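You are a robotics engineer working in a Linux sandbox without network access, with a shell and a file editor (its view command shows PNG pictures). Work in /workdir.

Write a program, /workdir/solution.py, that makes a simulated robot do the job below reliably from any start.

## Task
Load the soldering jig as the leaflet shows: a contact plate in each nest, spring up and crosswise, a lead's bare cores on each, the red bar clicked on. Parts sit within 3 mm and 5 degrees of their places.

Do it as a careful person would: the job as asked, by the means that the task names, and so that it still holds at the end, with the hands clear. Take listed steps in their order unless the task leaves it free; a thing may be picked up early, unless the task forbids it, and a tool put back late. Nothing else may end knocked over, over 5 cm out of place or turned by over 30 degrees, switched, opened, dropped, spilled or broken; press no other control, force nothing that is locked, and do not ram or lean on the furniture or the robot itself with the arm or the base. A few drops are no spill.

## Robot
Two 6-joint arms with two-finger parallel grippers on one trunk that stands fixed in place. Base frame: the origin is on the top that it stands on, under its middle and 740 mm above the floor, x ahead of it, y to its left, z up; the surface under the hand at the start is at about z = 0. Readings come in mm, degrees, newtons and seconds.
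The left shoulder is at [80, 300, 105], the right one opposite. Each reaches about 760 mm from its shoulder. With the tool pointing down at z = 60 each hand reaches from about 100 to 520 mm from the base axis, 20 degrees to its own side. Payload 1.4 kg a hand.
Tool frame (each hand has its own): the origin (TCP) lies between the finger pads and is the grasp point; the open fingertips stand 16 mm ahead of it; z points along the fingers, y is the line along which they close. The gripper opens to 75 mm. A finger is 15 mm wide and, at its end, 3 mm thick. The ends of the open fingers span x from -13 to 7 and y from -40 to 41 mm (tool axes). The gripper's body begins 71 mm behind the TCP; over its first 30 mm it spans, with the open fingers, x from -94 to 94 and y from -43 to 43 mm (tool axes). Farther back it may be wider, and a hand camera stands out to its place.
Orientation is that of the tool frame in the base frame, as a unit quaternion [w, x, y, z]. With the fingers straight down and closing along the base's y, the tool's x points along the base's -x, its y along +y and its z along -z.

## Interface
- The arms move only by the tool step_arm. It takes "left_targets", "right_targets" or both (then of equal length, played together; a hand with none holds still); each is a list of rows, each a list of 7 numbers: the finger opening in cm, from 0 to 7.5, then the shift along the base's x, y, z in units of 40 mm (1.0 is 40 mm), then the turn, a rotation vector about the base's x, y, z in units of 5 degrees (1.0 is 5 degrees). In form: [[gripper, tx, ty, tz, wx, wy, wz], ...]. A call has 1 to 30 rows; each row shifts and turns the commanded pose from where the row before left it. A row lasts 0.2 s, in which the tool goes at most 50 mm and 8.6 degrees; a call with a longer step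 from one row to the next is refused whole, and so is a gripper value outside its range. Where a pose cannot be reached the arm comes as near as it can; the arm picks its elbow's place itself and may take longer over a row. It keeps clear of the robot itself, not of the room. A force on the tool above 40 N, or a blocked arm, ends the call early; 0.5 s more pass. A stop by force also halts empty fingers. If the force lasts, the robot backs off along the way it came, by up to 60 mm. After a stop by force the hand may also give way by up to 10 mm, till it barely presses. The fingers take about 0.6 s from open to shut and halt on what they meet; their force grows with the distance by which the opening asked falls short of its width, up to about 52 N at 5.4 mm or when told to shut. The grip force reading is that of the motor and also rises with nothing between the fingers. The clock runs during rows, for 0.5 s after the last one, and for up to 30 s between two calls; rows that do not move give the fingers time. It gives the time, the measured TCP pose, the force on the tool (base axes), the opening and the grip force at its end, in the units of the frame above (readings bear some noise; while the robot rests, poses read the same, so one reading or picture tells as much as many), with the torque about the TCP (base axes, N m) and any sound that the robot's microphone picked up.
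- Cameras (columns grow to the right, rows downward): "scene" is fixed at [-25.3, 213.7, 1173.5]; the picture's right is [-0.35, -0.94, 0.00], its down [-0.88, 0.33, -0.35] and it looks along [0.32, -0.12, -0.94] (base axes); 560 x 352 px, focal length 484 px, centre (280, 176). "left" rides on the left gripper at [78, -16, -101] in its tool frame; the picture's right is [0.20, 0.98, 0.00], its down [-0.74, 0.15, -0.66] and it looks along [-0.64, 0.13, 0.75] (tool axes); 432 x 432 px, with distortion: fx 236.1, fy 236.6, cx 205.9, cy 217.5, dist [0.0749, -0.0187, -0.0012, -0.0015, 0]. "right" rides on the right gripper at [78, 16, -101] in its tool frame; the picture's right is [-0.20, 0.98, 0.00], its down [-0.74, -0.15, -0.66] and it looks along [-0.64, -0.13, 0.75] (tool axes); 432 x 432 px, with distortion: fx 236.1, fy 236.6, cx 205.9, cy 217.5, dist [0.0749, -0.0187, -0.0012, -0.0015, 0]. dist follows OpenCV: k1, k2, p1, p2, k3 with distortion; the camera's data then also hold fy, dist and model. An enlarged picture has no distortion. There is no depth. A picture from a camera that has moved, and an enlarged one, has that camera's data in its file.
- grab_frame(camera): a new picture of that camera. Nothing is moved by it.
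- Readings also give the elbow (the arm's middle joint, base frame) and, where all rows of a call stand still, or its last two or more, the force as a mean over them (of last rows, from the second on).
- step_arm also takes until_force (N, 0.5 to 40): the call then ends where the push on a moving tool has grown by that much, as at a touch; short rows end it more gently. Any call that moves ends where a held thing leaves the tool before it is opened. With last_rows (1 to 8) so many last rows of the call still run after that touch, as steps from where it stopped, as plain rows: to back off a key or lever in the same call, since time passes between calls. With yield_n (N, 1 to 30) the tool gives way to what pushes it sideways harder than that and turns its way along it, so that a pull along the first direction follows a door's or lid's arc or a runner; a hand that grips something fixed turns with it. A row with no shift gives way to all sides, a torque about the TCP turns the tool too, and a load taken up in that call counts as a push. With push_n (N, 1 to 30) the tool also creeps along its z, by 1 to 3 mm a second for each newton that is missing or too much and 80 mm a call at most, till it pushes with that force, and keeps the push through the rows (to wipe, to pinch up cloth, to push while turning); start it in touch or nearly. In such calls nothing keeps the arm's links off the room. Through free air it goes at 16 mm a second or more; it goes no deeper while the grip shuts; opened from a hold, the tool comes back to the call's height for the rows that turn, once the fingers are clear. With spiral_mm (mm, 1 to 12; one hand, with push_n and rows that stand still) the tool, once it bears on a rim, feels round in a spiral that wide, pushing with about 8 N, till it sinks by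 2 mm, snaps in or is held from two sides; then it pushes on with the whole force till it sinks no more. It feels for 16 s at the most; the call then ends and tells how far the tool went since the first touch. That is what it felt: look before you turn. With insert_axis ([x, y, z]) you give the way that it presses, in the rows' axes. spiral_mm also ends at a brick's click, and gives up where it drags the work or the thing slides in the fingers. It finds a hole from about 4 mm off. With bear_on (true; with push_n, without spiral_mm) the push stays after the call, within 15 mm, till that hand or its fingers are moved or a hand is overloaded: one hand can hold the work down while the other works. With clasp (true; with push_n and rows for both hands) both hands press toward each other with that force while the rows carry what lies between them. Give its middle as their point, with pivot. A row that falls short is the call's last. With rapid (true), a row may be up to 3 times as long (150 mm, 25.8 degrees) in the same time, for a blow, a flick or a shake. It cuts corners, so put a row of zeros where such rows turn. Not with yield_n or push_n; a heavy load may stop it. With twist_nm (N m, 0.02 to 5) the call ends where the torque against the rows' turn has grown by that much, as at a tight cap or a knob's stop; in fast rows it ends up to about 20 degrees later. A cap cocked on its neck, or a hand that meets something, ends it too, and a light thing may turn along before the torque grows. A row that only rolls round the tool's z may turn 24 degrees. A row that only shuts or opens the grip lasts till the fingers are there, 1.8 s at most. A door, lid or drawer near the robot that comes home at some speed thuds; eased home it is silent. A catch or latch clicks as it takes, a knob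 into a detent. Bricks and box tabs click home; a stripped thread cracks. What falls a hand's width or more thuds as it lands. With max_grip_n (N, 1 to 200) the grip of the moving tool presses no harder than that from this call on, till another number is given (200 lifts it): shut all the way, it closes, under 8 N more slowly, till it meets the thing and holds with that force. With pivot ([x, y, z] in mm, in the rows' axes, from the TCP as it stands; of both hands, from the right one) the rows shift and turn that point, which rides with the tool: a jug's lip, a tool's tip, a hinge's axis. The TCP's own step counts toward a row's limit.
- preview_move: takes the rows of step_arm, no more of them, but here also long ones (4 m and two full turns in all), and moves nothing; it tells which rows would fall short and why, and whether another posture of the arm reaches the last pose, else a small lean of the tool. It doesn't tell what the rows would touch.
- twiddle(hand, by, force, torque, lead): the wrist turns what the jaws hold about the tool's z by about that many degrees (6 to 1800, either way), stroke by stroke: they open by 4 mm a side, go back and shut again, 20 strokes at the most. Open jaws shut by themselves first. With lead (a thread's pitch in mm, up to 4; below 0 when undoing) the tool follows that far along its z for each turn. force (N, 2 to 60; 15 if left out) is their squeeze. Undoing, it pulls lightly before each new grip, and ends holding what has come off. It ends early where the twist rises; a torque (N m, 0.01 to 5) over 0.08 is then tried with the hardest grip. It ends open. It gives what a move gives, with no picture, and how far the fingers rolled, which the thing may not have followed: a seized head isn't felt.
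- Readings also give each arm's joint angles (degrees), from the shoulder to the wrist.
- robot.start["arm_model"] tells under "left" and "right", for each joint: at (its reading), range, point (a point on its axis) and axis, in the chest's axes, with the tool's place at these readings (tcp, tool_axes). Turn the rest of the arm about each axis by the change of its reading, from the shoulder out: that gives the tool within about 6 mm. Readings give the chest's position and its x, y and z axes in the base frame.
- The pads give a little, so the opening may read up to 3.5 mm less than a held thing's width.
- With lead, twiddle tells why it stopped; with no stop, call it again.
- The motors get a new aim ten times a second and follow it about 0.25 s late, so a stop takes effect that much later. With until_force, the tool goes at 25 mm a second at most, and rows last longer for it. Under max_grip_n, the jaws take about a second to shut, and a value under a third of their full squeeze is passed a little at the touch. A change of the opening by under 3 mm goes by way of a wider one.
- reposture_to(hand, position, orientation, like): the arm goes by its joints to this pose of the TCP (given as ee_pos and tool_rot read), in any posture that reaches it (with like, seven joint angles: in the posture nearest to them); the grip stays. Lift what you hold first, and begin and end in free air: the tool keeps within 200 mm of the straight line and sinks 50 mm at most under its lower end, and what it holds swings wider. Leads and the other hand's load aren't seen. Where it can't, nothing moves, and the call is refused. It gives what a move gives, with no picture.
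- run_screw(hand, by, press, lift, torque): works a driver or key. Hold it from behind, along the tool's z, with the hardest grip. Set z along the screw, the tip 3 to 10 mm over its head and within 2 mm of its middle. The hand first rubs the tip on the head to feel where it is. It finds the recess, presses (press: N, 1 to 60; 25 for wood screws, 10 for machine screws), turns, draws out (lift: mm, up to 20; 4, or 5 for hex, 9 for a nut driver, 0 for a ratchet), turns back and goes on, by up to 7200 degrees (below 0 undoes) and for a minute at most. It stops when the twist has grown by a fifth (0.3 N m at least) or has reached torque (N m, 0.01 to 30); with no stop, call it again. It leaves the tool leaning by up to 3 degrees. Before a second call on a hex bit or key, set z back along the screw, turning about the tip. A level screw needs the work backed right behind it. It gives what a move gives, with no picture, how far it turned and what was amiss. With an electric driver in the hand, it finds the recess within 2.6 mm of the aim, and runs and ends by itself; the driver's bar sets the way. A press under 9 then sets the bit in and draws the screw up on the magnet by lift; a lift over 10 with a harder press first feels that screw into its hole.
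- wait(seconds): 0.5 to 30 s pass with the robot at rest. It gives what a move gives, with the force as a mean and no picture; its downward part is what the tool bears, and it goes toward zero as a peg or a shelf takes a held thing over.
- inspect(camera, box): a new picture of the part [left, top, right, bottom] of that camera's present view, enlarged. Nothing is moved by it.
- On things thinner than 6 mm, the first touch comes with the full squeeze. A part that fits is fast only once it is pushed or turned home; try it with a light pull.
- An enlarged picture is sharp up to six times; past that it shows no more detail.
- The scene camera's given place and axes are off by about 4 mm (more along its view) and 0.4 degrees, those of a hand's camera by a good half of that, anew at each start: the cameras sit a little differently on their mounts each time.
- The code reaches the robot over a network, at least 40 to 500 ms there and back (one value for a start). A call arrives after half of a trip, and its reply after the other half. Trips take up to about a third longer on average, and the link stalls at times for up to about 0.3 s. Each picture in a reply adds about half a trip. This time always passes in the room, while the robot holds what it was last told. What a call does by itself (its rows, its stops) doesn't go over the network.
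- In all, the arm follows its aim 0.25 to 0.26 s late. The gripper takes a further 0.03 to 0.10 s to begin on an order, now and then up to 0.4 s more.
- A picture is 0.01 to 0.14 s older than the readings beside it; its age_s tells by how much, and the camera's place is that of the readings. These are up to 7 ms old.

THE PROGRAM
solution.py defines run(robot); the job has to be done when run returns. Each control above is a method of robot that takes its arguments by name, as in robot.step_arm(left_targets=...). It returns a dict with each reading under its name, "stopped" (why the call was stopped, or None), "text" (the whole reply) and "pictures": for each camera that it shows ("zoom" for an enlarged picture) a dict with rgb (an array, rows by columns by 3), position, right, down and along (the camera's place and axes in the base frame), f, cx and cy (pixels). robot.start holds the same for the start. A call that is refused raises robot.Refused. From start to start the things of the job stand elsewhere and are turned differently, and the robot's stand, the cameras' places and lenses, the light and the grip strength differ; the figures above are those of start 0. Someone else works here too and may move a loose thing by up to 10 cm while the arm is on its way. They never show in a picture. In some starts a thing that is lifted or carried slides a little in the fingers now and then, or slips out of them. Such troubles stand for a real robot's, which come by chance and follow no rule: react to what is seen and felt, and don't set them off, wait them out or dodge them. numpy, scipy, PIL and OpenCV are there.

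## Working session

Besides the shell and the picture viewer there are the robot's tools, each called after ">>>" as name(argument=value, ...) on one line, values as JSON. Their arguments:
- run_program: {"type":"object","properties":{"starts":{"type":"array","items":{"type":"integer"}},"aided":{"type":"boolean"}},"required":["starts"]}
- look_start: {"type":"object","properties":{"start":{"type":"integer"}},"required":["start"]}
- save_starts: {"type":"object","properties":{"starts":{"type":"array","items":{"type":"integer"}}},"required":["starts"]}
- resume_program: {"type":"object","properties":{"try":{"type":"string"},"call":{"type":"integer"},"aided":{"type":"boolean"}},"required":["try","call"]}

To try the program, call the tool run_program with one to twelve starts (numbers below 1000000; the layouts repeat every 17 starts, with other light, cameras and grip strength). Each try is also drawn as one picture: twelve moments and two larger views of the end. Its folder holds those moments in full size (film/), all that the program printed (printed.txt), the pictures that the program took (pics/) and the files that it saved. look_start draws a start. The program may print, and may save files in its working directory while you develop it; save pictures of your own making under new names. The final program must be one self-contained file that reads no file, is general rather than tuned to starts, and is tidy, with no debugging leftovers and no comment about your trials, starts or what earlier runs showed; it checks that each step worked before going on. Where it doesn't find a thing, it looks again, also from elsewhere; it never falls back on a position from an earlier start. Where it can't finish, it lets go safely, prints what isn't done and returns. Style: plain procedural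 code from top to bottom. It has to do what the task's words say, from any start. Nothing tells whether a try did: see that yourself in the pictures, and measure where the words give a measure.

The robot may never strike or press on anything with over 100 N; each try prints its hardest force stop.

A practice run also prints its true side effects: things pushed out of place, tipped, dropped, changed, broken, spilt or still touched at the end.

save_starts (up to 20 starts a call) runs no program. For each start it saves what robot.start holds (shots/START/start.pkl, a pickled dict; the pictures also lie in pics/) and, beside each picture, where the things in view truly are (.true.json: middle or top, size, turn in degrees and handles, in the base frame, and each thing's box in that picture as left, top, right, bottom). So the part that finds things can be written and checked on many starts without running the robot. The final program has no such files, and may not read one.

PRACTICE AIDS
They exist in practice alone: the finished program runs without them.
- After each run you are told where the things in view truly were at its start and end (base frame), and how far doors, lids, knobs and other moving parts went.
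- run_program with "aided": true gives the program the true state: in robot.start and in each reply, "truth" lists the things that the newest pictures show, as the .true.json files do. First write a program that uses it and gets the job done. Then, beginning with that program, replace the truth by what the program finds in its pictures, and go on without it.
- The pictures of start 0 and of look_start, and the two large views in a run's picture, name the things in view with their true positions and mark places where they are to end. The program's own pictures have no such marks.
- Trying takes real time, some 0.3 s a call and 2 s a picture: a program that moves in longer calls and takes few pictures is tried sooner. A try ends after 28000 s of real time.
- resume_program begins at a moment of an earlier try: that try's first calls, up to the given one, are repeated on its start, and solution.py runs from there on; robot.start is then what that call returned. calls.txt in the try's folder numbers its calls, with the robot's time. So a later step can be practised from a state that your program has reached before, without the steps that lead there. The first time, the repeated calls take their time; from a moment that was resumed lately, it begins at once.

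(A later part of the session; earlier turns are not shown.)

```bash
cd /workdir; cat src/p7_parts.py src/p8_kinds.py
```

```text
# ---------------------------------------------------------------------------------------------
# Finding the parts

def match(maps, template, yaws):
    """Best score of a template at each cell, over maps by height and yaws, with height and yaw."""
    size = map_points(0).shape[:2]
    offsets = CELL * np.stack(np.meshgrid(*[fft.fftfreq(n, 1 / n) for n in size], indexing="ij"), -1)
    spectra = {height: fft.rfft2(image) for height, image in maps.items()}
    best = np.zeros((3,) + size, np.float32)
    for yaw in yaws:
        kernel = template(*np.abs(offsets @ pose(turn=(0, 0, yaw))[:2, :2]).transpose(2, 0, 1))
        kernel = kernel / np.where(kernel > 0, (kernel > 0).sum(), (kernel < 0).sum())
        pattern = fft.rfft2(kernel.astype(np.float32))
        for height, spectrum in spectra.items():
            score = fft.irfft2(spectrum * pattern, size)
            better = score > best[0]
            best[0][better], best[1][better], best[2][better] = score[better], height, yaw
    return best


def blot(image, points, margin):
    """Set a map to zero round some points."""
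    for row, column in zip(*map_cells(points)):
        cv2.circle(image, (int(column), int(row)), int(margin / CELL), 0, -1)


def on_table(job, points):
    """Whether points lie well over the table."""
    return (points[..., 1] > TABLE_EDGE + 35) & (carry(inverse(job.arms[0].base), points)[..., 0] > 125)


def spot_parts(job, views):
    """List the parts that the views seem to show, likeliest first, and map the boards."""
    job.things = [thing for thing in job.things if thing.place is not None]
    layers = {height: from_above(views, height) for height in (4, 12, 20, 28)}
    allowed = (widened(job.fixed, 8) < 60) & on_table(job, map_points(0))
    black = {height: layer[0] * allowed for height, layer in layers.items()}
    red = {12: layers[12][1] * allowed}
    for kind, maps in ((BAR, red), (LEAD, black), (PLATE, black)):
        for thing in job.things:
            for image in maps.values():
                blot(image, carry(thing.pose, thing.kind.points), 7)
        score, heights, yaws = match(maps, kind.template, kind.yaws)
        for count in range(kind.count + 2):
            cell = np.unravel_index(score.argmax(), score.shape)
            needed = sum(thing.kind is kind for thing in job.things) < kind.count
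            if score[cell] < (0.2 if needed else 0.45):
                break
            T = pose(map_points(heights[cell])[cell], (0, 0, yaws[cell])) @ pose(-kind.middle)
            job.things.append(SimpleNamespace(kind=kind, pose=T, place=None, seen_by=None,
                                              score=score[cell], failures=0))
            blot(score, carry(T, kind.points), 12)
    _, red, brown, weight = layers[20]
    wood = ((brown > 0.4) & (red < 0.3) & (widened(job.fixed, 8) == 0)).astype(np.uint8)
    job.boards = BOARD_TOP * cv2.morphologyEx(wood, cv2.MORPH_OPEN, np.ones((5, 5))).astype(np.float32)
    job.unseen = weight < 0.05


def darkest_spot(view, point):
    """The point moved sideways onto the nearest dark patch of a plate's size."""
    eye = view.pose[:3, 3]
    distance = np.linalg.norm(point - eye)
    scale = view.f / distance
    red = log_colours(view, 2)[..., 0]
    red = np.where(view.free, red, np.median(red))
    dark = cv2.GaussianBlur(red, (0, 0), 16 * scale) - cv2.GaussianBlur(red, (0, 0), 6 * scale)
    pixels = np.dstack(np.mgrid[:PICTURE, :PICTURE][::-1])
    dark *= np.exp(-((pixels - project(view, [point])) ** 2).sum(-1) / (30 * scale) ** 2)
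    pixel = pixels[np.unravel_index(dark.argmax(), dark.shape)]
    return eye + distance * unit(view.pose[:3, :3] @ np.r_[(pixel - view.centre) / view.f, 1])


def in_depth(view, point, size):
    """Spread of a pose along the camera's line of sight to a point."""
    ray = np.r_[size * unit(point - view.pose[:3, 3]), 0, 0, 0]
    return np.outer(ray, ray)


def locate_plate(views, T):
    """A plate's pose, however it lies: first its disc, then which way that faces and is turned."""
    view = views[-1]
    middle, results = darkest_spot(view, carry(T, [PLATE.middle])[0]), []
    for leans in ([(0, 0)], [(yaw, 35) for yaw in range(0, 360, 60)] + [(yaw, 85) for yaw in range(0, 180, 30)]):
        starts = [pose(middle, (0, 0, yaw)) @ pose(turn=(tilt, 0, 0)) @ pose(-PLATE.middle) for yaw, tilt in leans]
        discs = [fit([view], disc_shape, start, spread_of(2, (10, 10, 0.1) if tilt_of(start) else 0.5, start)
                     + in_depth(view, middle, 8), 0.3, 2) for start in starts]
        for disc, turn in itertools.product(sorted(discs, key=merit)[-3:], (0, 180)):
            centred = disc.pose @ pose(PLATE.middle)
            centred = nudged(centred, np.r_[0, 0, 0, turn * unit(centred[:3, 3] - view.pose[:3, 3])])
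            guesses = [rolled(centred, flip) @ pose(-PLATE.middle, (0, 0, spin))
                       for flip in (0, 180) for spin in range(0, 360, 10)]
            results.append(best_guess([view], plate_shape, guesses, spread_of(2, 6) + in_depth(view, middle, 4), 0.22))
        if results[0].share > 0.7:
            break
    return max(results, key=merit)


def cable_shape(eye):
    """The plain part of a lead's cable, about its middle."""
    return rod_outline(eye, (-65, 0, 0), (65, 0, 0), CABLE_RADIUS, 4, -RED)


def core_contrast(views, T):
    """How much redder the views are along a lead's red core than along its green one."""
    points = carry(T, np.linspace(CORES[..., 0, :], CORES[..., 1, :], 7, axis=2).reshape(2, -1, 3))
    contrasts = []
    for view in views:
        pixels = project(view, points)
        red, green = sample(log_colours(view, 1), pixels) @ CRIMSON
        seen = (sample(view.free, pixels) > 0.99) & ~behind_comb(points, view.pose[:3, 3])
        contrasts += list((red - green)[seen.all(0)])
    return sum(contrasts) / max(len(contrasts), 8)


def locate_lead(views, T):
    """A lead's pose: first the line of its cable, then which end is which, then its roll.
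    A dark line counts for little unless it ends in coloured cores."""
    T = T @ pose(LEAD.middle)
    T = pose(T[:3, 3], (0, 0, yaw_of(T)))
    T = fit(views, cable_shape, T, spread_of((0.1, 4, 6), (0.1, 4, 2), T), 0.4, 4).pose
    spread = spread_of((2, 1, 2), (0.4, 1, 0.5), T)
    guesses = [T @ pose((shift, 0, 0), (0, 0, turn)) @ pose(-LEAD.middle)
               for shift in np.arange(-36, 37, 2.5) for turn in (0, 180)]
    T = best_guess(views, lead_shape, guesses, spread, 0.35, 8).pose
    result = fit(views, lead_shape, T, spread, 0.3, 2)
    if core_contrast(views, result.pose) < 0.4:
        T = max(rolled(result.pose, np.arange(0, 360, 30)), key=lambda T: core_contrast(views, T))
        result = fit(views, lead_shape, T, spread, 0.3, 2)
    result.share *= np.clip(0.5 + 1.2 * core_contrast(views, result.pose), 0.5, 1.6)
    return result


def locate_bar(views, T):
    return fit(views, bar_shape, T, spread_of((7, 4, 4), (1.5, 2, 1.5), T), 0.35, 4)


# ---------------------------------------------------------------------------------------------
# The three kinds of parts: how they look from above, how to hold them and where they belong

def cloud(*boxes):
    """Points all through some boxes, each given by two corners."""
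    return np.vstack([np.stack(np.meshgrid(*[np.linspace(a, b, int((b - a) / 4) + 2)
                                             for a, b in zip(*box)]), -1).reshape(-1, 3) for box in boxes])


def grasp(tips, yaw, pitch, opening, widths, focus, effort=0.0):
    """A grasp in the part's frame. The fingers reach down to tips and shut to a width within
    widths; the camera watches focus."""
    hand = hand_pose((0, 0, 0), yaw, pitch)
    shift = tips - carry(hand, [(0.5, 0, TIP_Z - 4)])[0]
    shift[2] = tips[2] - carry(hand, finger_points(0))[:, 2].min()
    return SimpleNamespace(hand=pose(shift) @ hand, opening=opening, widths=widths, focus=focus,
                           effort=effort + (pitch / 25) ** 2)


def shot(focus, viewpoints, zoom, yaws=range(0, 360, 15), pitches=(-15, 0, 15, 30)):
    """How to photograph a part: a picture for each viewpoint, where focus then is in the tool frame."""
    return SimpleNamespace(focus=np.array(focus, float), viewpoints=np.array(viewpoints, float), zoom=zoom,
                           hands=np.array([hand_pose((0, 0, 0), *way) for way in itertools.product(yaws, pitches)]))


# Of a kind: points fill it, hull are its lowest points, lying is its pose on a table, search and
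# check are the shots of it loose and placed, way_in leads it to a place in the jig's axes, and
# limits are the least and the most by which it may differ from that place.
PITCHES = (-30, -20, -10, 0, 10, 20, 28, 35)
PLATE = SimpleNamespace(
    name="plate", count=5, shape=plate_shape, locate=locate_plate, middle=np.array([0, 0, 1.5]),
    template=lambda x, y: np.select([np.hypot(x, y) < 11.5, abs(np.hypot(x, y) - 19) < 3], [1, -1]),
    yaws=[0], points=np.vstack([cloud(CROSSBAR, ((-8, -8, 0), (8, 8, 3))), ring((0, 0, 3), 13, 16, ANY)[:, :3]]),
    hull=np.vstack([ring((0, 0, 0), DISC_RADIUS, 12, ANY)[:, :3], CROSSBAR]),
    lying=np.eye(4), sway=(3, 3, 3), zoom=4, keys=[(0, 0, 0)],
    search=shot((0, 0, 1.5), [(15, 0, 70)], 4), check=shot((0, 0, 1.5), [(15, 0, 70)], 4),
    grasps=[grasp((SPRING_X, 0, 5.8), yaw, pitch, opening, (0.3, 3), (0, 0, 5), effort)
            for yaw in (-90, 90) for pitch in PITCHES for opening, effort in ((12, 0), (7, 2))],
    places=pose([(NEST_X, lane, NEST_FLOOR) for lane in LANES], (0, 0, 180)),
    way_in=[(0, 0, 8), (0, 0, -2.5)],
    limits=[(-2.8, -2.8, -3, -1.6, -1.6, -3), (2.8, 2.8, 2.7, 1.6, 1.6, 3)])
LEAD = SimpleNamespace(
    name="lead", count=5, shape=lead_shape, locate=locate_lead, middle=np.array([82.0, 0, 0]),
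    template=lambda x, y: (x < 86) * np.select([y < 2.5, abs(y - 9) < 2], [1, -1]), yaws=range(0, 180, 3),
    points=cloud(((-38, -10, 0), (-16, 10, 2)), ((-16, -4, 0), (4, 4, 5)), ((4, -2, 0), (208, 2, 3))),
    hull=np.array([(-38, -11, -2), (-38, 11, -2), (0, 0, -6.5), (208, -5, -1), (208, 5, -1)]
                  + [(x, 0, -3) for x in range(10, 200, 10)]),
    lying=pose((0, 0, 6.5), (0, 1.2, 0)), sway=(0.2, 0.8, 1), zoom=2, keys=[(0, 0, 0), (136, 0, 0)],
    search=shot((82, 0, 0), [(-15, 0, 110), (45, 0, 110)], 1),
    check=shot((0, 0, 0), [(8, 0, 62)], 3.5, (-105, -90, -75, 75, 90, 105), (15, 25)),
    grasps=[grasp((x, 0, -5.3), yaw, pitch, opening, (3.5, 7.5), (focus, 0, 0), effort)
            for x, yaw, focus, opening, effort in ((56, 0, 16, 16, 0), (46, 0, 10, 16, 0.5), (65, 0, 20, 12, 2.5),
                                                   (112, 180, 150, 16, 2), (100, 180, 140, 12, 4))
            for pitch in PITCHES],
    places=pose([(-92.8, lane, 27.5) for lane in LANES]),
    way_in=[(-1.7, 0, 13), (-1.7, 0, 5.5), (3, 0, 5), (2.5, 0, -2)],
    limits=[(-1.5, -2.5, -3, -12, -2, -1.5), (4, 2.5, 2.2, 12, 2, 1.5)])
BAR = SimpleNamespace(
    name="bar", count=1, shape=bar_shape, locate=locate_bar, middle=np.array([0, 0, 12.0]),
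    template=lambda x, y: np.select([(x < 146) & (y < 10), (x < 156) & (y < 22)], [1, -1]),
    yaws=range(0, 180, 3), points=cloud(BEAM, HANDLE),
    hull=np.array([(x, y, 0) for x in np.linspace(-146, 146, 30) for y in (-11, 11)]),
    lying=np.eye(4), sway=(1, 0.7, 1), zoom=2, keys=[(-POST_Y, 0, 0), (POST_Y, 0, 0)],
    search=shot((0, 0, 12), [(-15, 0, 120), (45, 0, 120)], 1),
    grasps=[grasp((0, 0, 12.5), yaw, pitch, 28, (11, 19), (focus, 0, 15), abs(pitch) / 15)
            for yaw, focus in ((0, -40), (180, 40)) for pitch in PITCHES],
    places=pose((POST_X, 0, POST_TOP), [(0, 0, -90), (0, 0, 90)]),
    way_in=[(0, 0, 23), (0, -3, 16), (0, 3, 14), (0, 0, 8), (0, 0, -1)],
    limits=[(-3, -5, -4, -2, -4, -2), (3, 5, 4, 2, 4, 2)])
KINDS = [PLATE, LEAD, BAR]


# ---------------------------------------------------------------------------------------------
# Planning

def backed_off(hand, distance):
    """Hand poses drawn back as steeply upward as the plane of the pads allows."""
    closing = hand[..., :3, 1]
    return pose(distance * unit((0, 0, 1) - closing * closing[..., 2:] + 1e-9)) @ hand


def effort_of(arm, hands, opening, room):
    """How awkward it is to open or shut the fingers at these hand poses; infinite if it can't be done."""
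    effort = np.full(len(hands), np.inf)
    wrists = carry(inverse(arm.base) @ hands, [(-44, 0, -166)])[:, 0] - arm.points[0]
    near = np.flatnonzero((np.hypot(wrists[:, 0], wrists[:, 1]) < 540) & (tilt_of(hands) > 125))
    if len(near):
        q, usable = solve(arm, hands[near])
        above, free = solve(arm, backed_off(hands[near], HOVER), q, rounds=4)
        fingers = carry(hands[near], finger_points(opening))
        gap = body_clearance(arm, q, room)[1]
        usable &= free & (gap > 3) & (height_over(room.fixed, fingers) > -6)
        effort[near] = np.where(usable, (
            12 / np.maximum(np.minimum(spare(arm, q), spare(arm, above)), 1)
            + (55 - above[:, 2]).clip(0) / 6 + (q[:, 2] - 135).clip(0) / 3 + (15 - gap).clip(0) / 4
            + (-height_over(room.loose, fingers)).clip(0) / 2
            + (-2 - height_over(room.close, fingers)).clip(0, 10) / 5), np.inf)
    return effort


def efforts(job, grasps, poses, room):
    """Effort by arm, grasp and pose of the part. It counts if a comb hides the part on the way to it."""
    def effort(arm, way):
        eyes = (backed_off(poses @ way.hand, HOVER) @ arm.camera)[:, None, :3, 3]
        hidden = behind_comb(carry(poses, way.focus + ring((0, 0, -2), 10, 8, ANY)[:, :3]), eyes).mean(1)
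        return effort_of(arm, poses @ way.hand, way.opening, room) + way.effort + 12 * hidden

    return np.array([[effort(arm, way) for way in grasps] for arm in job.arms])


def free_spots(job, kind, lying, room, count):
    """Poses in which a part could be laid down, lying so, clear of everything."""
    draws = RANDOM.uniform((-260, -640, 0, 0, 0, -180), (140, 640, 0, 0, 0, 180), (20000, 6))
    draws[::2, 1] = RANDOM.normal(job.arms[0].base[1, 3], 130, 10000)
    draws[:, 2] = BASE_TOP * (kind is PLATE) * (np.abs(draws[:, :2]) < np.subtract(BASE_HALF, 20)).all(1)
    spots = pose(draws[:, :3], draws[:, 3:]) @ pose(-kind.middle * (1, 1, 0)) @ lying
    points = carry(spots, kind.hull)
    cells = map_cells(points)
    clear = (widened(room.everything, 16)[cells] == draws[:, 2:3]) & ~job.unseen[cells]
    return spots[(clear & on_table(job, points)).all(1)][:count]


def plan(job, thing, goals, grasps, lying, direct=True):
    """The next move that brings a part toward one of the goals: arm, grasp, target, and the goal's
    number if the target is one. Where no grasp serves both ends, the target is a spot between."""
    room = obstacles(job, thing)
    taking = efforts(job, grasps, thing.pose[None], room)
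    if np.isinf(taking.min()) or not len(goals):
        return None
    taking += RANDOM.uniform(0, 2 * thing.failures, taking.shape)
    placing = efforts(job, grasps, goals, room) + (tilt_of(goals) / 25) ** 2
    total, targets = taking + placing + (0 if direct else np.inf), goals
    if not total.min() < 14:
        spots = free_spots(job, thing.kind, lying, room, 600)
        laying, onward = efforts(job, grasps, spots, room), placing.min(2, keepdims=True)
        for _ in range(3):
            by_spot = laying + (laying + onward).min((0, 1)) + 5
            onward = np.minimum(onward, by_spot.min(2, keepdims=True, initial=np.inf))
        total, targets = np.concatenate([total, taking + by_spot], 2), np.concatenate([goals, spots])
    if np.isinf(total.min()):
        return None
    arm, way, target = np.unravel_index(total.argmin(), total.shape)
    return SimpleNamespace(arm=job.arms[arm], grasp=grasps[way], target=targets[target],
                           goal=target if target < len(goals) else None, effort=total.min())


def plan_righting(job, thing):
    """A move that takes a tipped plate by its rim and sets it down where it falls upright."""
    T, room = thing.pose, obstacles(job, thing)
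    hinge = unit(np.cross(T[:3, 2], (0, 0, 1)) + 1e-9)
    heading = np.degrees(np.arctan2(hinge[1], hinge[0]))
    middle = carry(T, [PLATE.middle])[0]
    grasps = [SimpleNamespace(hand=inverse(T) @ hand_pose(middle, heading + side, pitch) @ pose((0, 0, 5 - TIP_Z)),
                              opening=38, widths=(22, 30), focus=PLATE.middle, effort=(pitch / 45) ** 2)
              for side in (-90, 90) for pitch in (-40, -33, -20, 0, 20, 33, 39, 44)]
    attitudes = [pose(turn=hinge * (tilt_of(T) - tilt)) @ pose(-middle) @ T
                 for tilt in (tilt_of(T), 0, 25, 45, 56, 64)]
    lying, *leaning = [raised(A, -carry(A, PLATE.hull)[:, 2].min()) for A in attitudes]
    goals = np.concatenate([free_spots(job, PLATE, A, room, 200) for A in leaning])
    shoulders = np.array([carry(arm.base, arm.points[:1]) for arm in job.arms])
    handy = (abs(np.linalg.norm(goals[:, :3, 3] - shoulders, axis=-1) - 320) < 90).any(0)
    move = plan(job, thing, goals[handy], grasps, lying)
    if move:
        move.goal = None
    return move


def plan_move(job, thing, places, direct):
    """The next move for a part. A lead that has rolled is turned back by leaning the hand: as it
    lays it down and, if there is room under the lead, the other way as it takes it."""
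    kind, grasps = thing.kind, thing.kind.grasps
    if kind is LEAD:
        roll = roll_of(thing.pose)
        high = height_over(job.fixed, carry(thing.pose, [(56, 0, 0)])) > 12
        for taking, laying in ((35 * high, 35), (0, 35), (0, 20), (0, 0)):
            upright = roll - np.clip(roll / 2, -taking, taking)
            left = upright - np.clip(upright, -laying, laying)
            turned = [SimpleNamespace(**{**vars(way), "hand": pose(turn=(-upright, 0, 0)) @ way.hand})
                      for way in grasps]
            move = plan(job, thing, rolled(places, left), turned, rolled(kind.lying, upright), direct)
            if move or abs(roll) < 8:
                return move
        return None
    move = plan(job, thing, places, grasps, kind.lying, direct)
    return plan_righting(job, thing) if kind is PLATE and (not move or tilt_of(thing.pose) > 50) else move
```

```bash
cd /workdir; cat src/p9_handle.py src/pa_main.py; cat dev/off.py dev/lg.py dev/ed.py dev/see.py; cat tmp/r2.py
```

```text
# ---------------------------------------------------------------------------------------------
# Looking at a part

def viewing_postures(job, arm, thing, way):
    """The handiest joint angles from which an arm takes a shot of a part, and their cost."""
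    focus, points = carry(thing.pose, [way.focus])[0], carry(thing.pose, thing.kind.hull)
    points = points[np.linalg.norm(points - focus, axis=1) < 160 / way.zoom]
    middle = way.viewpoints.mean(0)
    hands = pose(focus + np.outer(way.viewpoints[:, 0] - middle[0], thing.pose[:3, 1]))
    hands = hands[:, None] @ way.hands @ pose(-middle)
    q, usable = solve(arm, hands)
    hidden = (1 - in_sight(arm, hands, points) / len(points)
              + behind_comb(points, (hands @ arm.camera)[..., None, :3, 3]).mean(-1))
    cost = (30 * hidden + np.abs((q - arm.q) * (1, 1, 1, 1, 1, 0.4)).max(-1) / 40 + 10 / spare(arm, q).clip(1)
            + (55 - q[..., 2]).clip(0) / 8 + (180 - tilt_of(hands)) / 15
            + RANDOM.uniform(0, 1 + 2 * thing.failures, len(q[0])))
    cost = np.where(usable & (clearance(arm, q, obstacles(job)) > 20), cost, np.inf).max(0)
    return q[:, cost.argmin()], cost.min()


def photograph(job, thing, way, arms):
    """A shot of a part by the handiest of some arms; no pictures if they can't get there."""
    (postures, cost), arm = min(((viewing_postures(job, arm, thing, way), arm) for arm in arms),
                                key=lambda option: option[0][1])
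    if np.isinf(cost):
        return []
    take_turn(job, arm)
    views, arm.opening = [], 12
    for q in postures:
        travel(job, arm, q)
        if thing.place is not None:
            align(arm)
        views.append(look(arm, carry(thing.pose, [way.focus])[0], way.zoom))
    return views


def recognised(result, share=0.36):
    return result.edges >= 24 and result.share > share


def examine(job, thing, arms):
    """Find out exactly how a loose part lies. Returns whether it was recognised."""
    for _ in range(2):
        views = photograph(job, thing, thing.kind.search, arms)
        if not views:
            return False
        result = thing.kind.locate(views, thing.pose)
        note("examine", thing, result, views)
        taken = [other for other in job.things if other.kind is thing.kind and other.place is not None
                 and np.linalg.norm(difference(result.pose, other.pose)[:3]) < 12]
        if recognised(result) and not taken:
            thing.pose, thing.seen_by = result.pose, views[0].arm
            return True
        thing.failures += 1
    return False


def sight_part(arm, kind, T, focus, spread):
    """Fit a part that is expected at T in an enlarged picture of the point focus. The search is
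    widened beyond the spread till the part fits well."""
    view, best = look(arm, carry(T, [focus])[0], kind.zoom), None
    lever = np.eye(6)
    lever[:3, 3:] = -np.radians(np.cross(np.eye(3), T[:3, :3] @ focus)).T
    for looseness in (1, 2, 4):
        result = fit([view], kind.shape, T, looseness ** 2 * lever @ spread @ lever.T, 0.25, 1 + looseness)
        if best is None or merit(result) > 1.2 * merit(best) + 0.1:
            best = result
        if recognised(best, 0.5):
            break
    note("sight", SimpleNamespace(kind=kind, pose=T), best, [view])
    return best


def seated(kind, T, target, leeway=1.0):
    change = difference(T, target) / leeway
    return np.all((change > kind.limits[0]) & (change < kind.limits[1]))


def confirm(job, thing, leeway=1.0):
    """Look closely at a placed part. One that is not seated counts as loose again."""
    kind, target, arm = thing.kind, thing.kind.places[thing.place], None
    for _ in range(2):
        views = photograph(job, thing, kind.check, [thing.seen_by]) or photograph(job, thing, kind.check, job.arms)
        if views:
            start, spread = target, spread_of(1.5, 1.5)
            if kind is LEAD:
                spread = spread_of((1.5, 1, 1), (8, 0.5, 0.3))
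                start = fit(views, kind.shape, target, spread, 0.25, 2).pose
                start = best_guess(views, kind.shape, rolled(start, np.arange(0, 360, 12)), spread, 0.25).pose
            result = fit(views, kind.shape, start, spread, 0.25, 2)
            note("confirm", SimpleNamespace(kind=kind, pose=target), result, views)
            if recognised(result, 0.3):
                thing.pose, arm = result.pose, views[0].arm
                if seated(kind, result.pose, target, leeway):
                    return True
        thing.failures += 1
    thing.place, thing.seen_by = None, arm
    return False


# ---------------------------------------------------------------------------------------------
# Handling a part

def check_grip(arm):
    """See how the held part sits in the fingers. Returns whether it is still there."""
    tool = tool_pose(arm)
    result = sight_part(arm, arm.held.kind, tool @ arm.grip, arm.grasp.focus,
                        spread_of((1.8, 0.4, 0.9), (0.4, 2, 0.5), tool))
    if recognised(result, 0.3):
        arm.grip = inverse(tool) @ result.pose
    return arm.width > arm.grasp.widths[0] or recognised(result, 0.5)


def pick_up(job, arm, thing, way):
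    """Take a part up with a grasp. Returns whether the hand then holds it."""
    arm.opening = way.opening
    if not travel(job, arm, solve(arm, backed_off(thing.pose @ way.hand, HOVER))[0]):
        return False
    spread = spread_of((2.5, 2.5, 1), thing.kind.sway, thing.pose)
    result = sight_part(arm, thing.kind, thing.pose, way.focus, spread)
    if not recognised(result, 0.34):
        return False
    thing.pose = result.pose
    hand = thing.pose @ way.hand
    for _ in range(3):
        glide(arm, hand, step=7)
        miss = (inverse(tool_pose(arm)) @ hand)[:3, 3]
        note("at grasp", miss, arm.force)
        if np.all(np.abs(miss) < (2, 1.2, 2)):
            break
    if np.abs(miss).max() > 4.5 + thing.failures:
        glide(arm, backed_off(tool_pose(arm), HOVER), settle=False)
        return False
    set_fingers(arm, 0)
    miss = (inverse(tool_pose(arm)) @ hand)[:3, 3]
    arm.held, arm.grasp, arm.grip = thing, way, pose(miss * (1, 0, 1)) @ inverse(way.hand)
    note("shut", arm.width)
    if arm.width > way.widths[1]:
        return False
    glide(arm, raised(tool_pose(arm), HOVER), settle=False)
    note("lifted", arm.width, arm.force)
    return check_grip(arm)


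def held_pose(arm):
    return tool_pose(arm) @ arm.grip


def lower_in(arm, target):
    """Steer the held part into its place on the jig by eye."""
    kind = arm.held.kind
    entry, *way_in = pose(kind.way_in) @ target
    for _ in range(3):
        for _ in range(4):
            if not glide(arm, entry @ inverse(arm.grip)):
                return
            align(arm)
            note("hover", difference(held_pose(arm), entry))
            if np.linalg.norm((carry(held_pose(arm), kind.keys) - carry(entry, kind.keys))[:, :2], axis=1).max() < 1.3:
                break
        for _ in range(2):
            for point in way_in:
                glide(arm, point @ inverse(arm.grip), step=4)
                if is_clicked(arm.sounds):
                    return
            align(arm)
            if not check_grip(arm):
                return
            note("down", arm.force, difference(held_pose(arm), target))
            if seated(kind, held_pose(arm), target):
                return
            if held_pose(arm)[2, 3] > target[2, 3] + 7:
                break
        entry, *way_in = pose(kind.way_in + RANDOM.uniform(-1.5, 1.5, 3) * (1, 1, 0)) @ target


def let_go(job, arm):
    """Lower the held part onto what lies under it, open the fingers and draw the hand back."""
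    thing = arm.held
    gap = height_over(obstacles(job, thing).everything, carry(held_pose(arm), thing.kind.hull))
    if gap > 3 and arm.width > 0.6 * arm.grasp.widths[0]:
        glide(arm, raised(tool_pose(arm), 0.5 - gap), step=7)
    thing.pose, arm.held = held_pose(arm), None
    if gap > 3:
        thing.pose = raised(thing.pose, -height_over(job.fixed, carry(thing.pose, thing.kind.hull)))
    set_fingers(arm, max(arm.grasp.opening, arm.width + 6))
    glide(arm, backed_off(tool_pose(arm), HOVER), settle=False)


def put_down(job, arm, target, exact):
    """Carry the held part to a target and leave it there. Returns whether it is seen lying there."""
    thing = arm.held
    arrived = travel(job, arm, solve(arm, raised(target, HOVER + 6) @ inverse(arm.grip))[0])
    if arrived and exact:
        align(arm)
    if arrived and check_grip(arm):
        if exact:
            lower_in(arm, target)
        else:
            glide(arm, raised(target, 0.5) @ inverse(arm.grip), step=7)
    let_go(job, arm)
    if exact:
        align(arm)
    spread = spread_of((1.5, 1.5, 1), thing.kind.sway, thing.pose)
    result = sight_part(arm, thing.kind, thing.pose, arm.grasp.focus, spread)
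    if recognised(result, 0.33):
        thing.pose = result.pose
    note("left", difference(thing.pose, target))
    return recognised(result, 0.33)


def is_clicked(sounds):
    """Whether the bar has been heard to snap on, and not to pop off since."""
    return sounds[-1:] == ["snap"]


def press_bar(job, arm):
    """Press on the bar's handle with shut fingers till it clicks."""
    top = (POST_X, 0, POST_TOP + HANDLE[1, 2])
    hands = np.array([grasp(top, yaw, pitch, 0, None, None).hand
                      for pitch in (0, 10, 20, 30) for yaw in range(0, 360, 30)])
    hand = hands[np.argmin(effort_of(arm, hands, 0, obstacles(job)) + (180 - tilt_of(hands)) / 10)]
    arm.opening = 0
    if travel(job, arm, solve(arm, raised(hand, HOVER))[0]):
        align(arm)
        glide(arm, raised(hand, 6))
        for depth in range(0, 24, 3):
            if is_clicked(job.sounds) or not glide(arm, raised(hand, -depth), settle=False):
                break
            note("press", depth, tool_pose(arm)[:3, 3], arm.force)
        glide(arm, raised(hand, HOVER), settle=False)


# ---------------------------------------------------------------------------------------------
# The job

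def parts_of(job, kind, placed):
    return [thing for thing in job.things if thing.kind is kind and (thing.place is not None) == placed]


def empty_places(job, kind):
    taken = [thing.place for thing in parts_of(job, kind, True)]
    return [place for place in range(len(kind.places)) if place not in taken]


def bring(job, thing, direct):
    """Move a part, in several moves if need be, to an empty place; if not direct, only out of the
    way. Returns whether that worked."""
    kind, empty = thing.kind, empty_places(job, thing.kind)
    for _ in range(8):
        checkpoint(job)
        move = plan_move(job, thing, kind.places[empty], direct)
        if move is None:
            return False
        note("plan", thing.kind.name, move.arm.side, move.goal, move.effort, move.target[:3, 3], "tilt %.0f" % tilt_of(move.target), difference(move.grasp.hand, pose(turn=(0, 180, 0))), move.grasp.opening)
        arm, exact = move.arm, move.goal is not None
        if thing.seen_by is not arm and not examine(job, thing, [arm]):
            return False
        take_turn(job, arm)
        job.sounds.clear()
        seen = pick_up(job, arm, thing, move.grasp) and put_down(job, arm, move.target, exact)
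        if arm.held:
            let_go(job, arm)
        if exact and (job.sounds or seen and np.linalg.norm(thing.pose[:3, 3] - move.target[:3, 3]) < 6):
            thing.place = empty[move.goal]
            if kind is BAR or confirm(job, thing):
                return True
            seen = thing.seen_by is not None
        elif seen and not direct:
            return True
        thing.failures += exact or not seen
        if not seen and not examine(job, thing, [arm]):
            return False
    return False


def in_the_way(job, kind):
    """The parts that lie where one of some kind is still to go: those of other kinds, if any."""
    wanted = KDTree(carry(kind.places[empty_places(job, kind)], kind.points).reshape(-1, 3)[:, :2])
    later = KINDS[KINDS.index(kind) + 1:]
    things = [thing for thing in job.things if (thing.place is None or thing.kind in later)
              and wanted.query(carry(thing.pose, thing.kind.points)[:, :2])[0].min() < 6]
    return [thing for thing in things if thing.kind is not kind] or things


def load(job, kind):
    """Bring all parts of one kind to their places. Returns whether that worked."""
    surveys, lost = 0, False
    for _ in range(50):
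        placed, loose = parts_of(job, kind, True), parts_of(job, kind, False)
        if len(placed) == kind.count:
            return True
        if not loose or lost and len(placed + loose) < kind.count:
            if surveys == 5:
                return False
            spot_parts(job, survey(job, RANDOM.uniform(-1, 1)))
            surveys, lost = surveys + 1, False
            continue
        blocking = in_the_way(job, kind)
        thing = max(blocking or loose, key=lambda thing: thing.score + (bool(blocking) and not thing.seen_by))
        thing.place = None
        if not (bring(job, thing, thing.kind is kind and len(blocking) < 2) if thing.seen_by
                else examine(job, thing, job.arms)):
            job.things, lost = [other for other in job.things if other is not thing], True
    return False


def load_jig(job):
    """Load the jig, going back wherever a step has not held. Returns what is not done, or None."""
    for _ in range(5):
        for kind in (PLATE, LEAD):
            if not load(job, kind):
                return f"not every {kind.name} is in its place, and the bar is not on"
        note("LOADED")
        checkpoint(job)
        if not all([confirm(job, thing, 1.4) for thing in parts_of(job, PLATE, True) + parts_of(job, LEAD, True)]):
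            continue
        if not load(job, BAR):
            return "the bar is not on"
        bar = parts_of(job, BAR, True)[0]
        if not is_clicked(job.sounds):
            press_bar(job, bar.seen_by)
        take_readings(bar.seen_by, bar.seen_by.robot.wait(seconds=2))
        note("CLICKED", job.sounds)
        if is_clicked(job.sounds):
            return None
        # A lead whose grommet rides on the rail lifts the bar. It is the one farthest back.
        bar.place = min(parts_of(job, LEAD, True), key=lambda lead: lead.pose[0, 3]).place = None
    return "the bar has not clicked on"


def run(robot):
    job = new_job(robot)
    try:
        if not set_up(job):
            print("Not done: the jig was not found, so nothing is loaded.")
            return
        spot_parts(job, survey(job) + job.views)
        undone = load_jig(job)
    except robot.Refused as refusal:
        undone = f"the jig is not fully loaded, as a move was refused ({refusal})"
    for arm in job.arms:
        if arm.held:
            let_go(job, arm)
        park(job, arm)
    print(f"Not done: {undone}." if undone else "The jig is loaded and the bar has clicked on.")
import sys,pickle,glob,time,json; sys.path.insert(0,'/workdir/dev')
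import subprocess; subprocess.run(['python3','/workdir/dev/build.py'])
import sol
sol.note=lambda *a:None
from sol import *
np.set_printoptions(precision=2,suppress=True,linewidth=170)
def replay(run):
    """arms and views rebuilt from a recording"""
    d=pickle.load(open(f'/workdir/runs/{run}/rec.pkl','rb'))
    class R:
        start=d['start']
        def inspect(s=None,**k): return R.cur
    arms={s:new_arm(R,s) for s in('left','right')}; views=[]
    for i,(n,k,r) in enumerate(d['log']):
        if n=='step_arm': take_readings(arms['left' if 'left_targets' in k else 'right'],r)
        if n=='inspect' and k['camera'] in arms: R.cur=r; v=look(arms[k['camera']]); v.i=i; views.append(v)
    return d,list(arms.values()),views
def draw(v,items=(),sc=1,mask=False,text=None):
    im=cv2.resize(v.rgb[:,:,::-1],None,fx=sc,fy=sc,interpolation=cv2.INTER_CUBIC if sc>=1 else cv2.INTER_AREA).copy()
    if mask:
        for c in cv2.findContours(v.free,cv2.RETR_LIST,cv2.CHAIN_APPROX_NONE)[0]: cv2.polylines(im,[((c+.5)*sc).astype(np.int32)],True,(255,128,0))
    for k,(shape,T) in enumerate(items):
        P=carry(T,shape(carry(inverse(T),[v.pose[:3,3]])[0])[:,:3]); P=P[carry(inverse(v.pose),P)[:,2]>20]
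        for u,w in (project(v,P)+.5)*sc-.5:
            if abs(u)<3000 and abs(w)<3000: cv2.circle(im,(int(round(u*8)),int(round(w*8))),6,[(0,255,0),(0,255,255),(255,255,0),(255,0,255)][k%4],-1,cv2.LINE_AA,3)
    if text: cv2.putText(im,text,(3,14),0,.45,(0,255,255),1)
    return im
def grid(g,cols):
    H=max(i.shape[0] for i in g);W=max(i.shape[1] for i in g)
    g=[cv2.copyMakeBorder(i,0,H-i.shape[0],0,W-i.shape[1],0) for i in g]
    while len(g)%cols: g.append(np.zeros_like(g[0]))
    return np.vstack([np.hstack(g[i:i+cols]) for i in range(0,len(g),cols)])
def show(g,cols=4): cv2.imwrite('/workdir/tmp/m.png',grid(list(g),cols))
def load(run):
    d=pickle.load(open(f'/workdir/runs/{run}/rec.pkl','rb'))
    for t in d['job'].things: t.kind=getattr(sol,t.kind.upper())
    return d
def base_of(job,k=0):
    a=job.arms[k]; return a.base@pose(a.errors[:3],a.errors[3:6])
def true_base(d):
    """robot base in the jig frame, from the truth of the fixed stock (tin at jig (260,-510))"""
    tin=[t for t in d['truth'] if 'tin' in t['name']][0]['centre']; return pose((253-tin[0],-510-tin[1],0))
def true_pose(d,t):
    return true_base(d)@pose(t['centre'],(0,0,t['yaw']+90*('stripped' in t['name'])))
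from scipy.optimize import least_squares
def learn_shape(mk,P0,S,groups,rounds=(2.5,2,1.5,1,.8,.5,.5),sig=(3,3,1.5,1,1,1)):
    """groups: list of [views,T]; fits params and poses"""
    p=np.array(P0,float); n=len(p); T0=[T for _,T in groups]
    for R in rounds:
        obs=[]
        for gi,(V,T) in enumerate(groups):
            for v in V:
                eye=carry(inverse(T),[v.pose[:3,3]])[0]; E=mk(p)(eye); W=carry(T,E[:,:3]); px=project(v,W)
                nn=unit(project(v,W+.1*E[:,3:6]@T[:3,:3].T)-px)[:,::-1]*(1,-1); sc=v.f/np.linalg.norm(eye); w=max(.8,R*sc/5)
                st=np.diff(sample(log_colours(v,w),px[:,None]+nn[:,None]*w*np.arange(-6.5,7)[:,None]),axis=1)
                g=np.where(E[:,None,6:].any(-1),(st*E[:,None,6:]).sum(-1),abs(st).max(-1))
                i=g[:,1:-1].argmax(1)+1; k=np.arange(len(g)); a,b,c=g[k,i-1],g[k,i],g[k,i+1]
                ok=(b>.03)&(b>a)&(b>c)&(sample(v.free,px)>.99); off=w*(i-6+.5*(a-c)/np.minimum(a-2*b+c,-1e-6))
                obs.append((gi,v,eye,px+nn*off[:,None],nn,ok,sc))
        def res(x):
            out=[(x[:n]-P0)/S]; Ts=[nudged(T,x[n+6*j:n+6*j+6]) for j,(_,T) in enumerate(groups)]; f=mk(x[:n])
            out+=[difference(T,t0)/sig for T,t0 in zip(Ts,T0)]
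            for gi,v,eye,px,nn,ok,sc in obs:
                E=f(eye)
                out.append(((project(v,carry(Ts[gi],E[:,:3]))-px)*nn).sum(1)[ok]/sc/(R/3) if len(E)==len(ok) else np.zeros(ok.sum()))
            return np.concatenate(out)
        x=np.r_[p,np.zeros(6*len(groups))]; r0=res(x); J=np.array([(res(x+1e-4*e)-r0)/1e-4 for e in np.eye(len(x))]).T; dx=0*x
        for _ in range(8):
            w=1/(1+(r0+J@dx)**2)**2; w[:len(x)]=1; dx=-np.linalg.solve(J.T@(J*w[:,None]),J.T@(w*r0))
        x=x+dx; p=x[:n]; e=np.median(abs(r0+J@dx))*R/3
        for j,g in enumerate(groups): g[1]=nudged(g[1],x[n+6*j:n+6*j+6])
    print(p,'median mm',round(e,3)); return p
def centre_of(kind,T):
    return carry(T,[{'plate':(0,0,7),'lead':(83.3,0,0),'bar':(0,0,14)}[kind.name]])[0]
def compare(d,kind,T,truth=None):
    c=centre_of(kind,T); L=[t for t in (truth or d['truth']) if {'plate':'contact','lead':'stripped','bar':'bar'}[kind.name] in t['name']]
    t=min(L,key=lambda t:np.linalg.norm(true_pose(d,t)[:3,3]-c)); P=true_pose(d,t)
    return f"{kind.name} at {np.round(P[:3,3]).astype(int)} err {np.round(c-P[:3,3],1)} yaw {wrapped(yaw_of(T)-yaw_of(P)):.0f} tilt {tilt_of(T):.0f}/{t['tilt']}"
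def fat(v,arms=None):
    v=SimpleNamespace(**vars(v)); v.rgb=cv2.imdecode(v.rgb,1); v.free=cv2.imdecode(v.free,0); v.maps={}
    if arms: v.arm=arms[v.arm=='right']
    return v
KIND={'plate':PLATE,'lead':LEAD,'bar':BAR}
def shown(run): return pickle.load(open(f'/workdir/runs/{run}/shown.pkl','rb'))
def cp(run,n=None):
    import gzip
    f=f'/workdir/runs/{run}/cp{n}.pkl' if n else sorted(glob.glob(f'/workdir/runs/{run}/cp*.pkl'),key=lambda f:int(f.split('cp')[-1][:-4]))[0]
    job=pickle.load(gzip.open(f))
    for t in job.things: t.kind=KIND[t.kind]; t.seen_by={a.side:a for a in job.arms}.get(t.seen_by)
    return job
# lg.py run regex [from_call [to_call]] : compact log lines
import sys,re
lo=int(sys.argv[3]) if len(sys.argv)>3 else 0; hi=int(sys.argv[4]) if len(sys.argv)>4 else 1e9
for l in open(f'/workdir/runs/{sys.argv[1]}/log.txt'):
    w=l.split()
    if w and w[0].isdigit() and lo<=int(w[0])<=hi and re.search(sys.argv[2],l):
        l=re.sub(r'\s+',' ',l).replace('[ ','[').replace(' ]',']').replace('-0. ','0 ').replace('. ',' ').replace('.]',']').replace('share ','').replace('.0,',',').replace('.0]',']').replace('moved ','m').replace('examine','ex').replace('confirm','cf')
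        print(l[:int(sys.argv[5]) if len(sys.argv)>5 else 190])
def sub(p,*pairs):
    s=open(p).read()
    for a,b in pairs:
        assert s.count(a)==1,(p,a,s.count(a)); s=s.replace(a,b)
    open(p,'w').write(s)
# see.py scale cols run:idx,idx ... : draw recorded fits
import sys; sys.path.insert(0,'/workdir/dev')
from off import *
out=[]
for arg in sys.argv[3:]:
    run,idx=arg.split(':'); S=shown(run)
    for i in idx.split(','):
        n,what,k,T0,T,share,V=S[int(i)][:7]
        for v in V: out.append(draw(fat(v),[(KIND[k].shape,T)],float(sys.argv[1]),mask=True,text=f'{run[-7:]} #{i} {share:.2f}'))
show(out,int(sys.argv[2]))
import sys,gzip; sys.path.insert(0,'/workdir/dev')
from off import *
job=pickle.load(gzip.open('/workdir/runs/024_start3/cp273.pkl'))
for t in job.things: t.kind=KIND[t.kind]; t.seen_by={a.side:a for a in job.arms}.get(t.seen_by)
arm=job.arms[0]; th=[t for t in job.things if t.kind is LEAD and t.seen_by][0]
way=min(LEAD.grasps,key=lambda w:np.abs(difference(w.hand,pose(turn=(0,180,0)))[:3]-(115.6,0,11.8)).sum())
arm.q=solve(arm,raised(th.pose@way.hand,28))[0]; arm.held=th; arm.grip=inverse(way.hand); arm.opening=0
goal=solve(arm,pose((10.9,-367.8,40.5),(0,0,-169))@way.hand)[0]; print(arm.q,goal)
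room=obstacles(job,th)
arches = [(0, 0), (0, 4), (0, 8), (0.25, 6), (0, 14), (0.5, 10), (0.3, 20), (1, 8), (1, 22)]
routes = np.array([[arm.q] + [q + (TUCKED - q) * (0, fold, fold, fold, fold, 0) - (0, lift, 0, 0, 0, 0) for q in (arm.q, goal)] + [goal] for fold, lift in arches])
dense = np.concatenate([np.linspace(routes[:, k], routes[:, k + 1], count, axis=1) for k, count in enumerate((8, 30, 8))], 1)
gaps, T = clearance(arm, dense, room), true_chain(arm, dense)[0]
for g,t in zip(gaps,T): print(g.min().round(),g.argmin(),carry(t[g.argmin()]@arm.grip,[(-38,0,0),(208,0,0)]).round().tolist())
```

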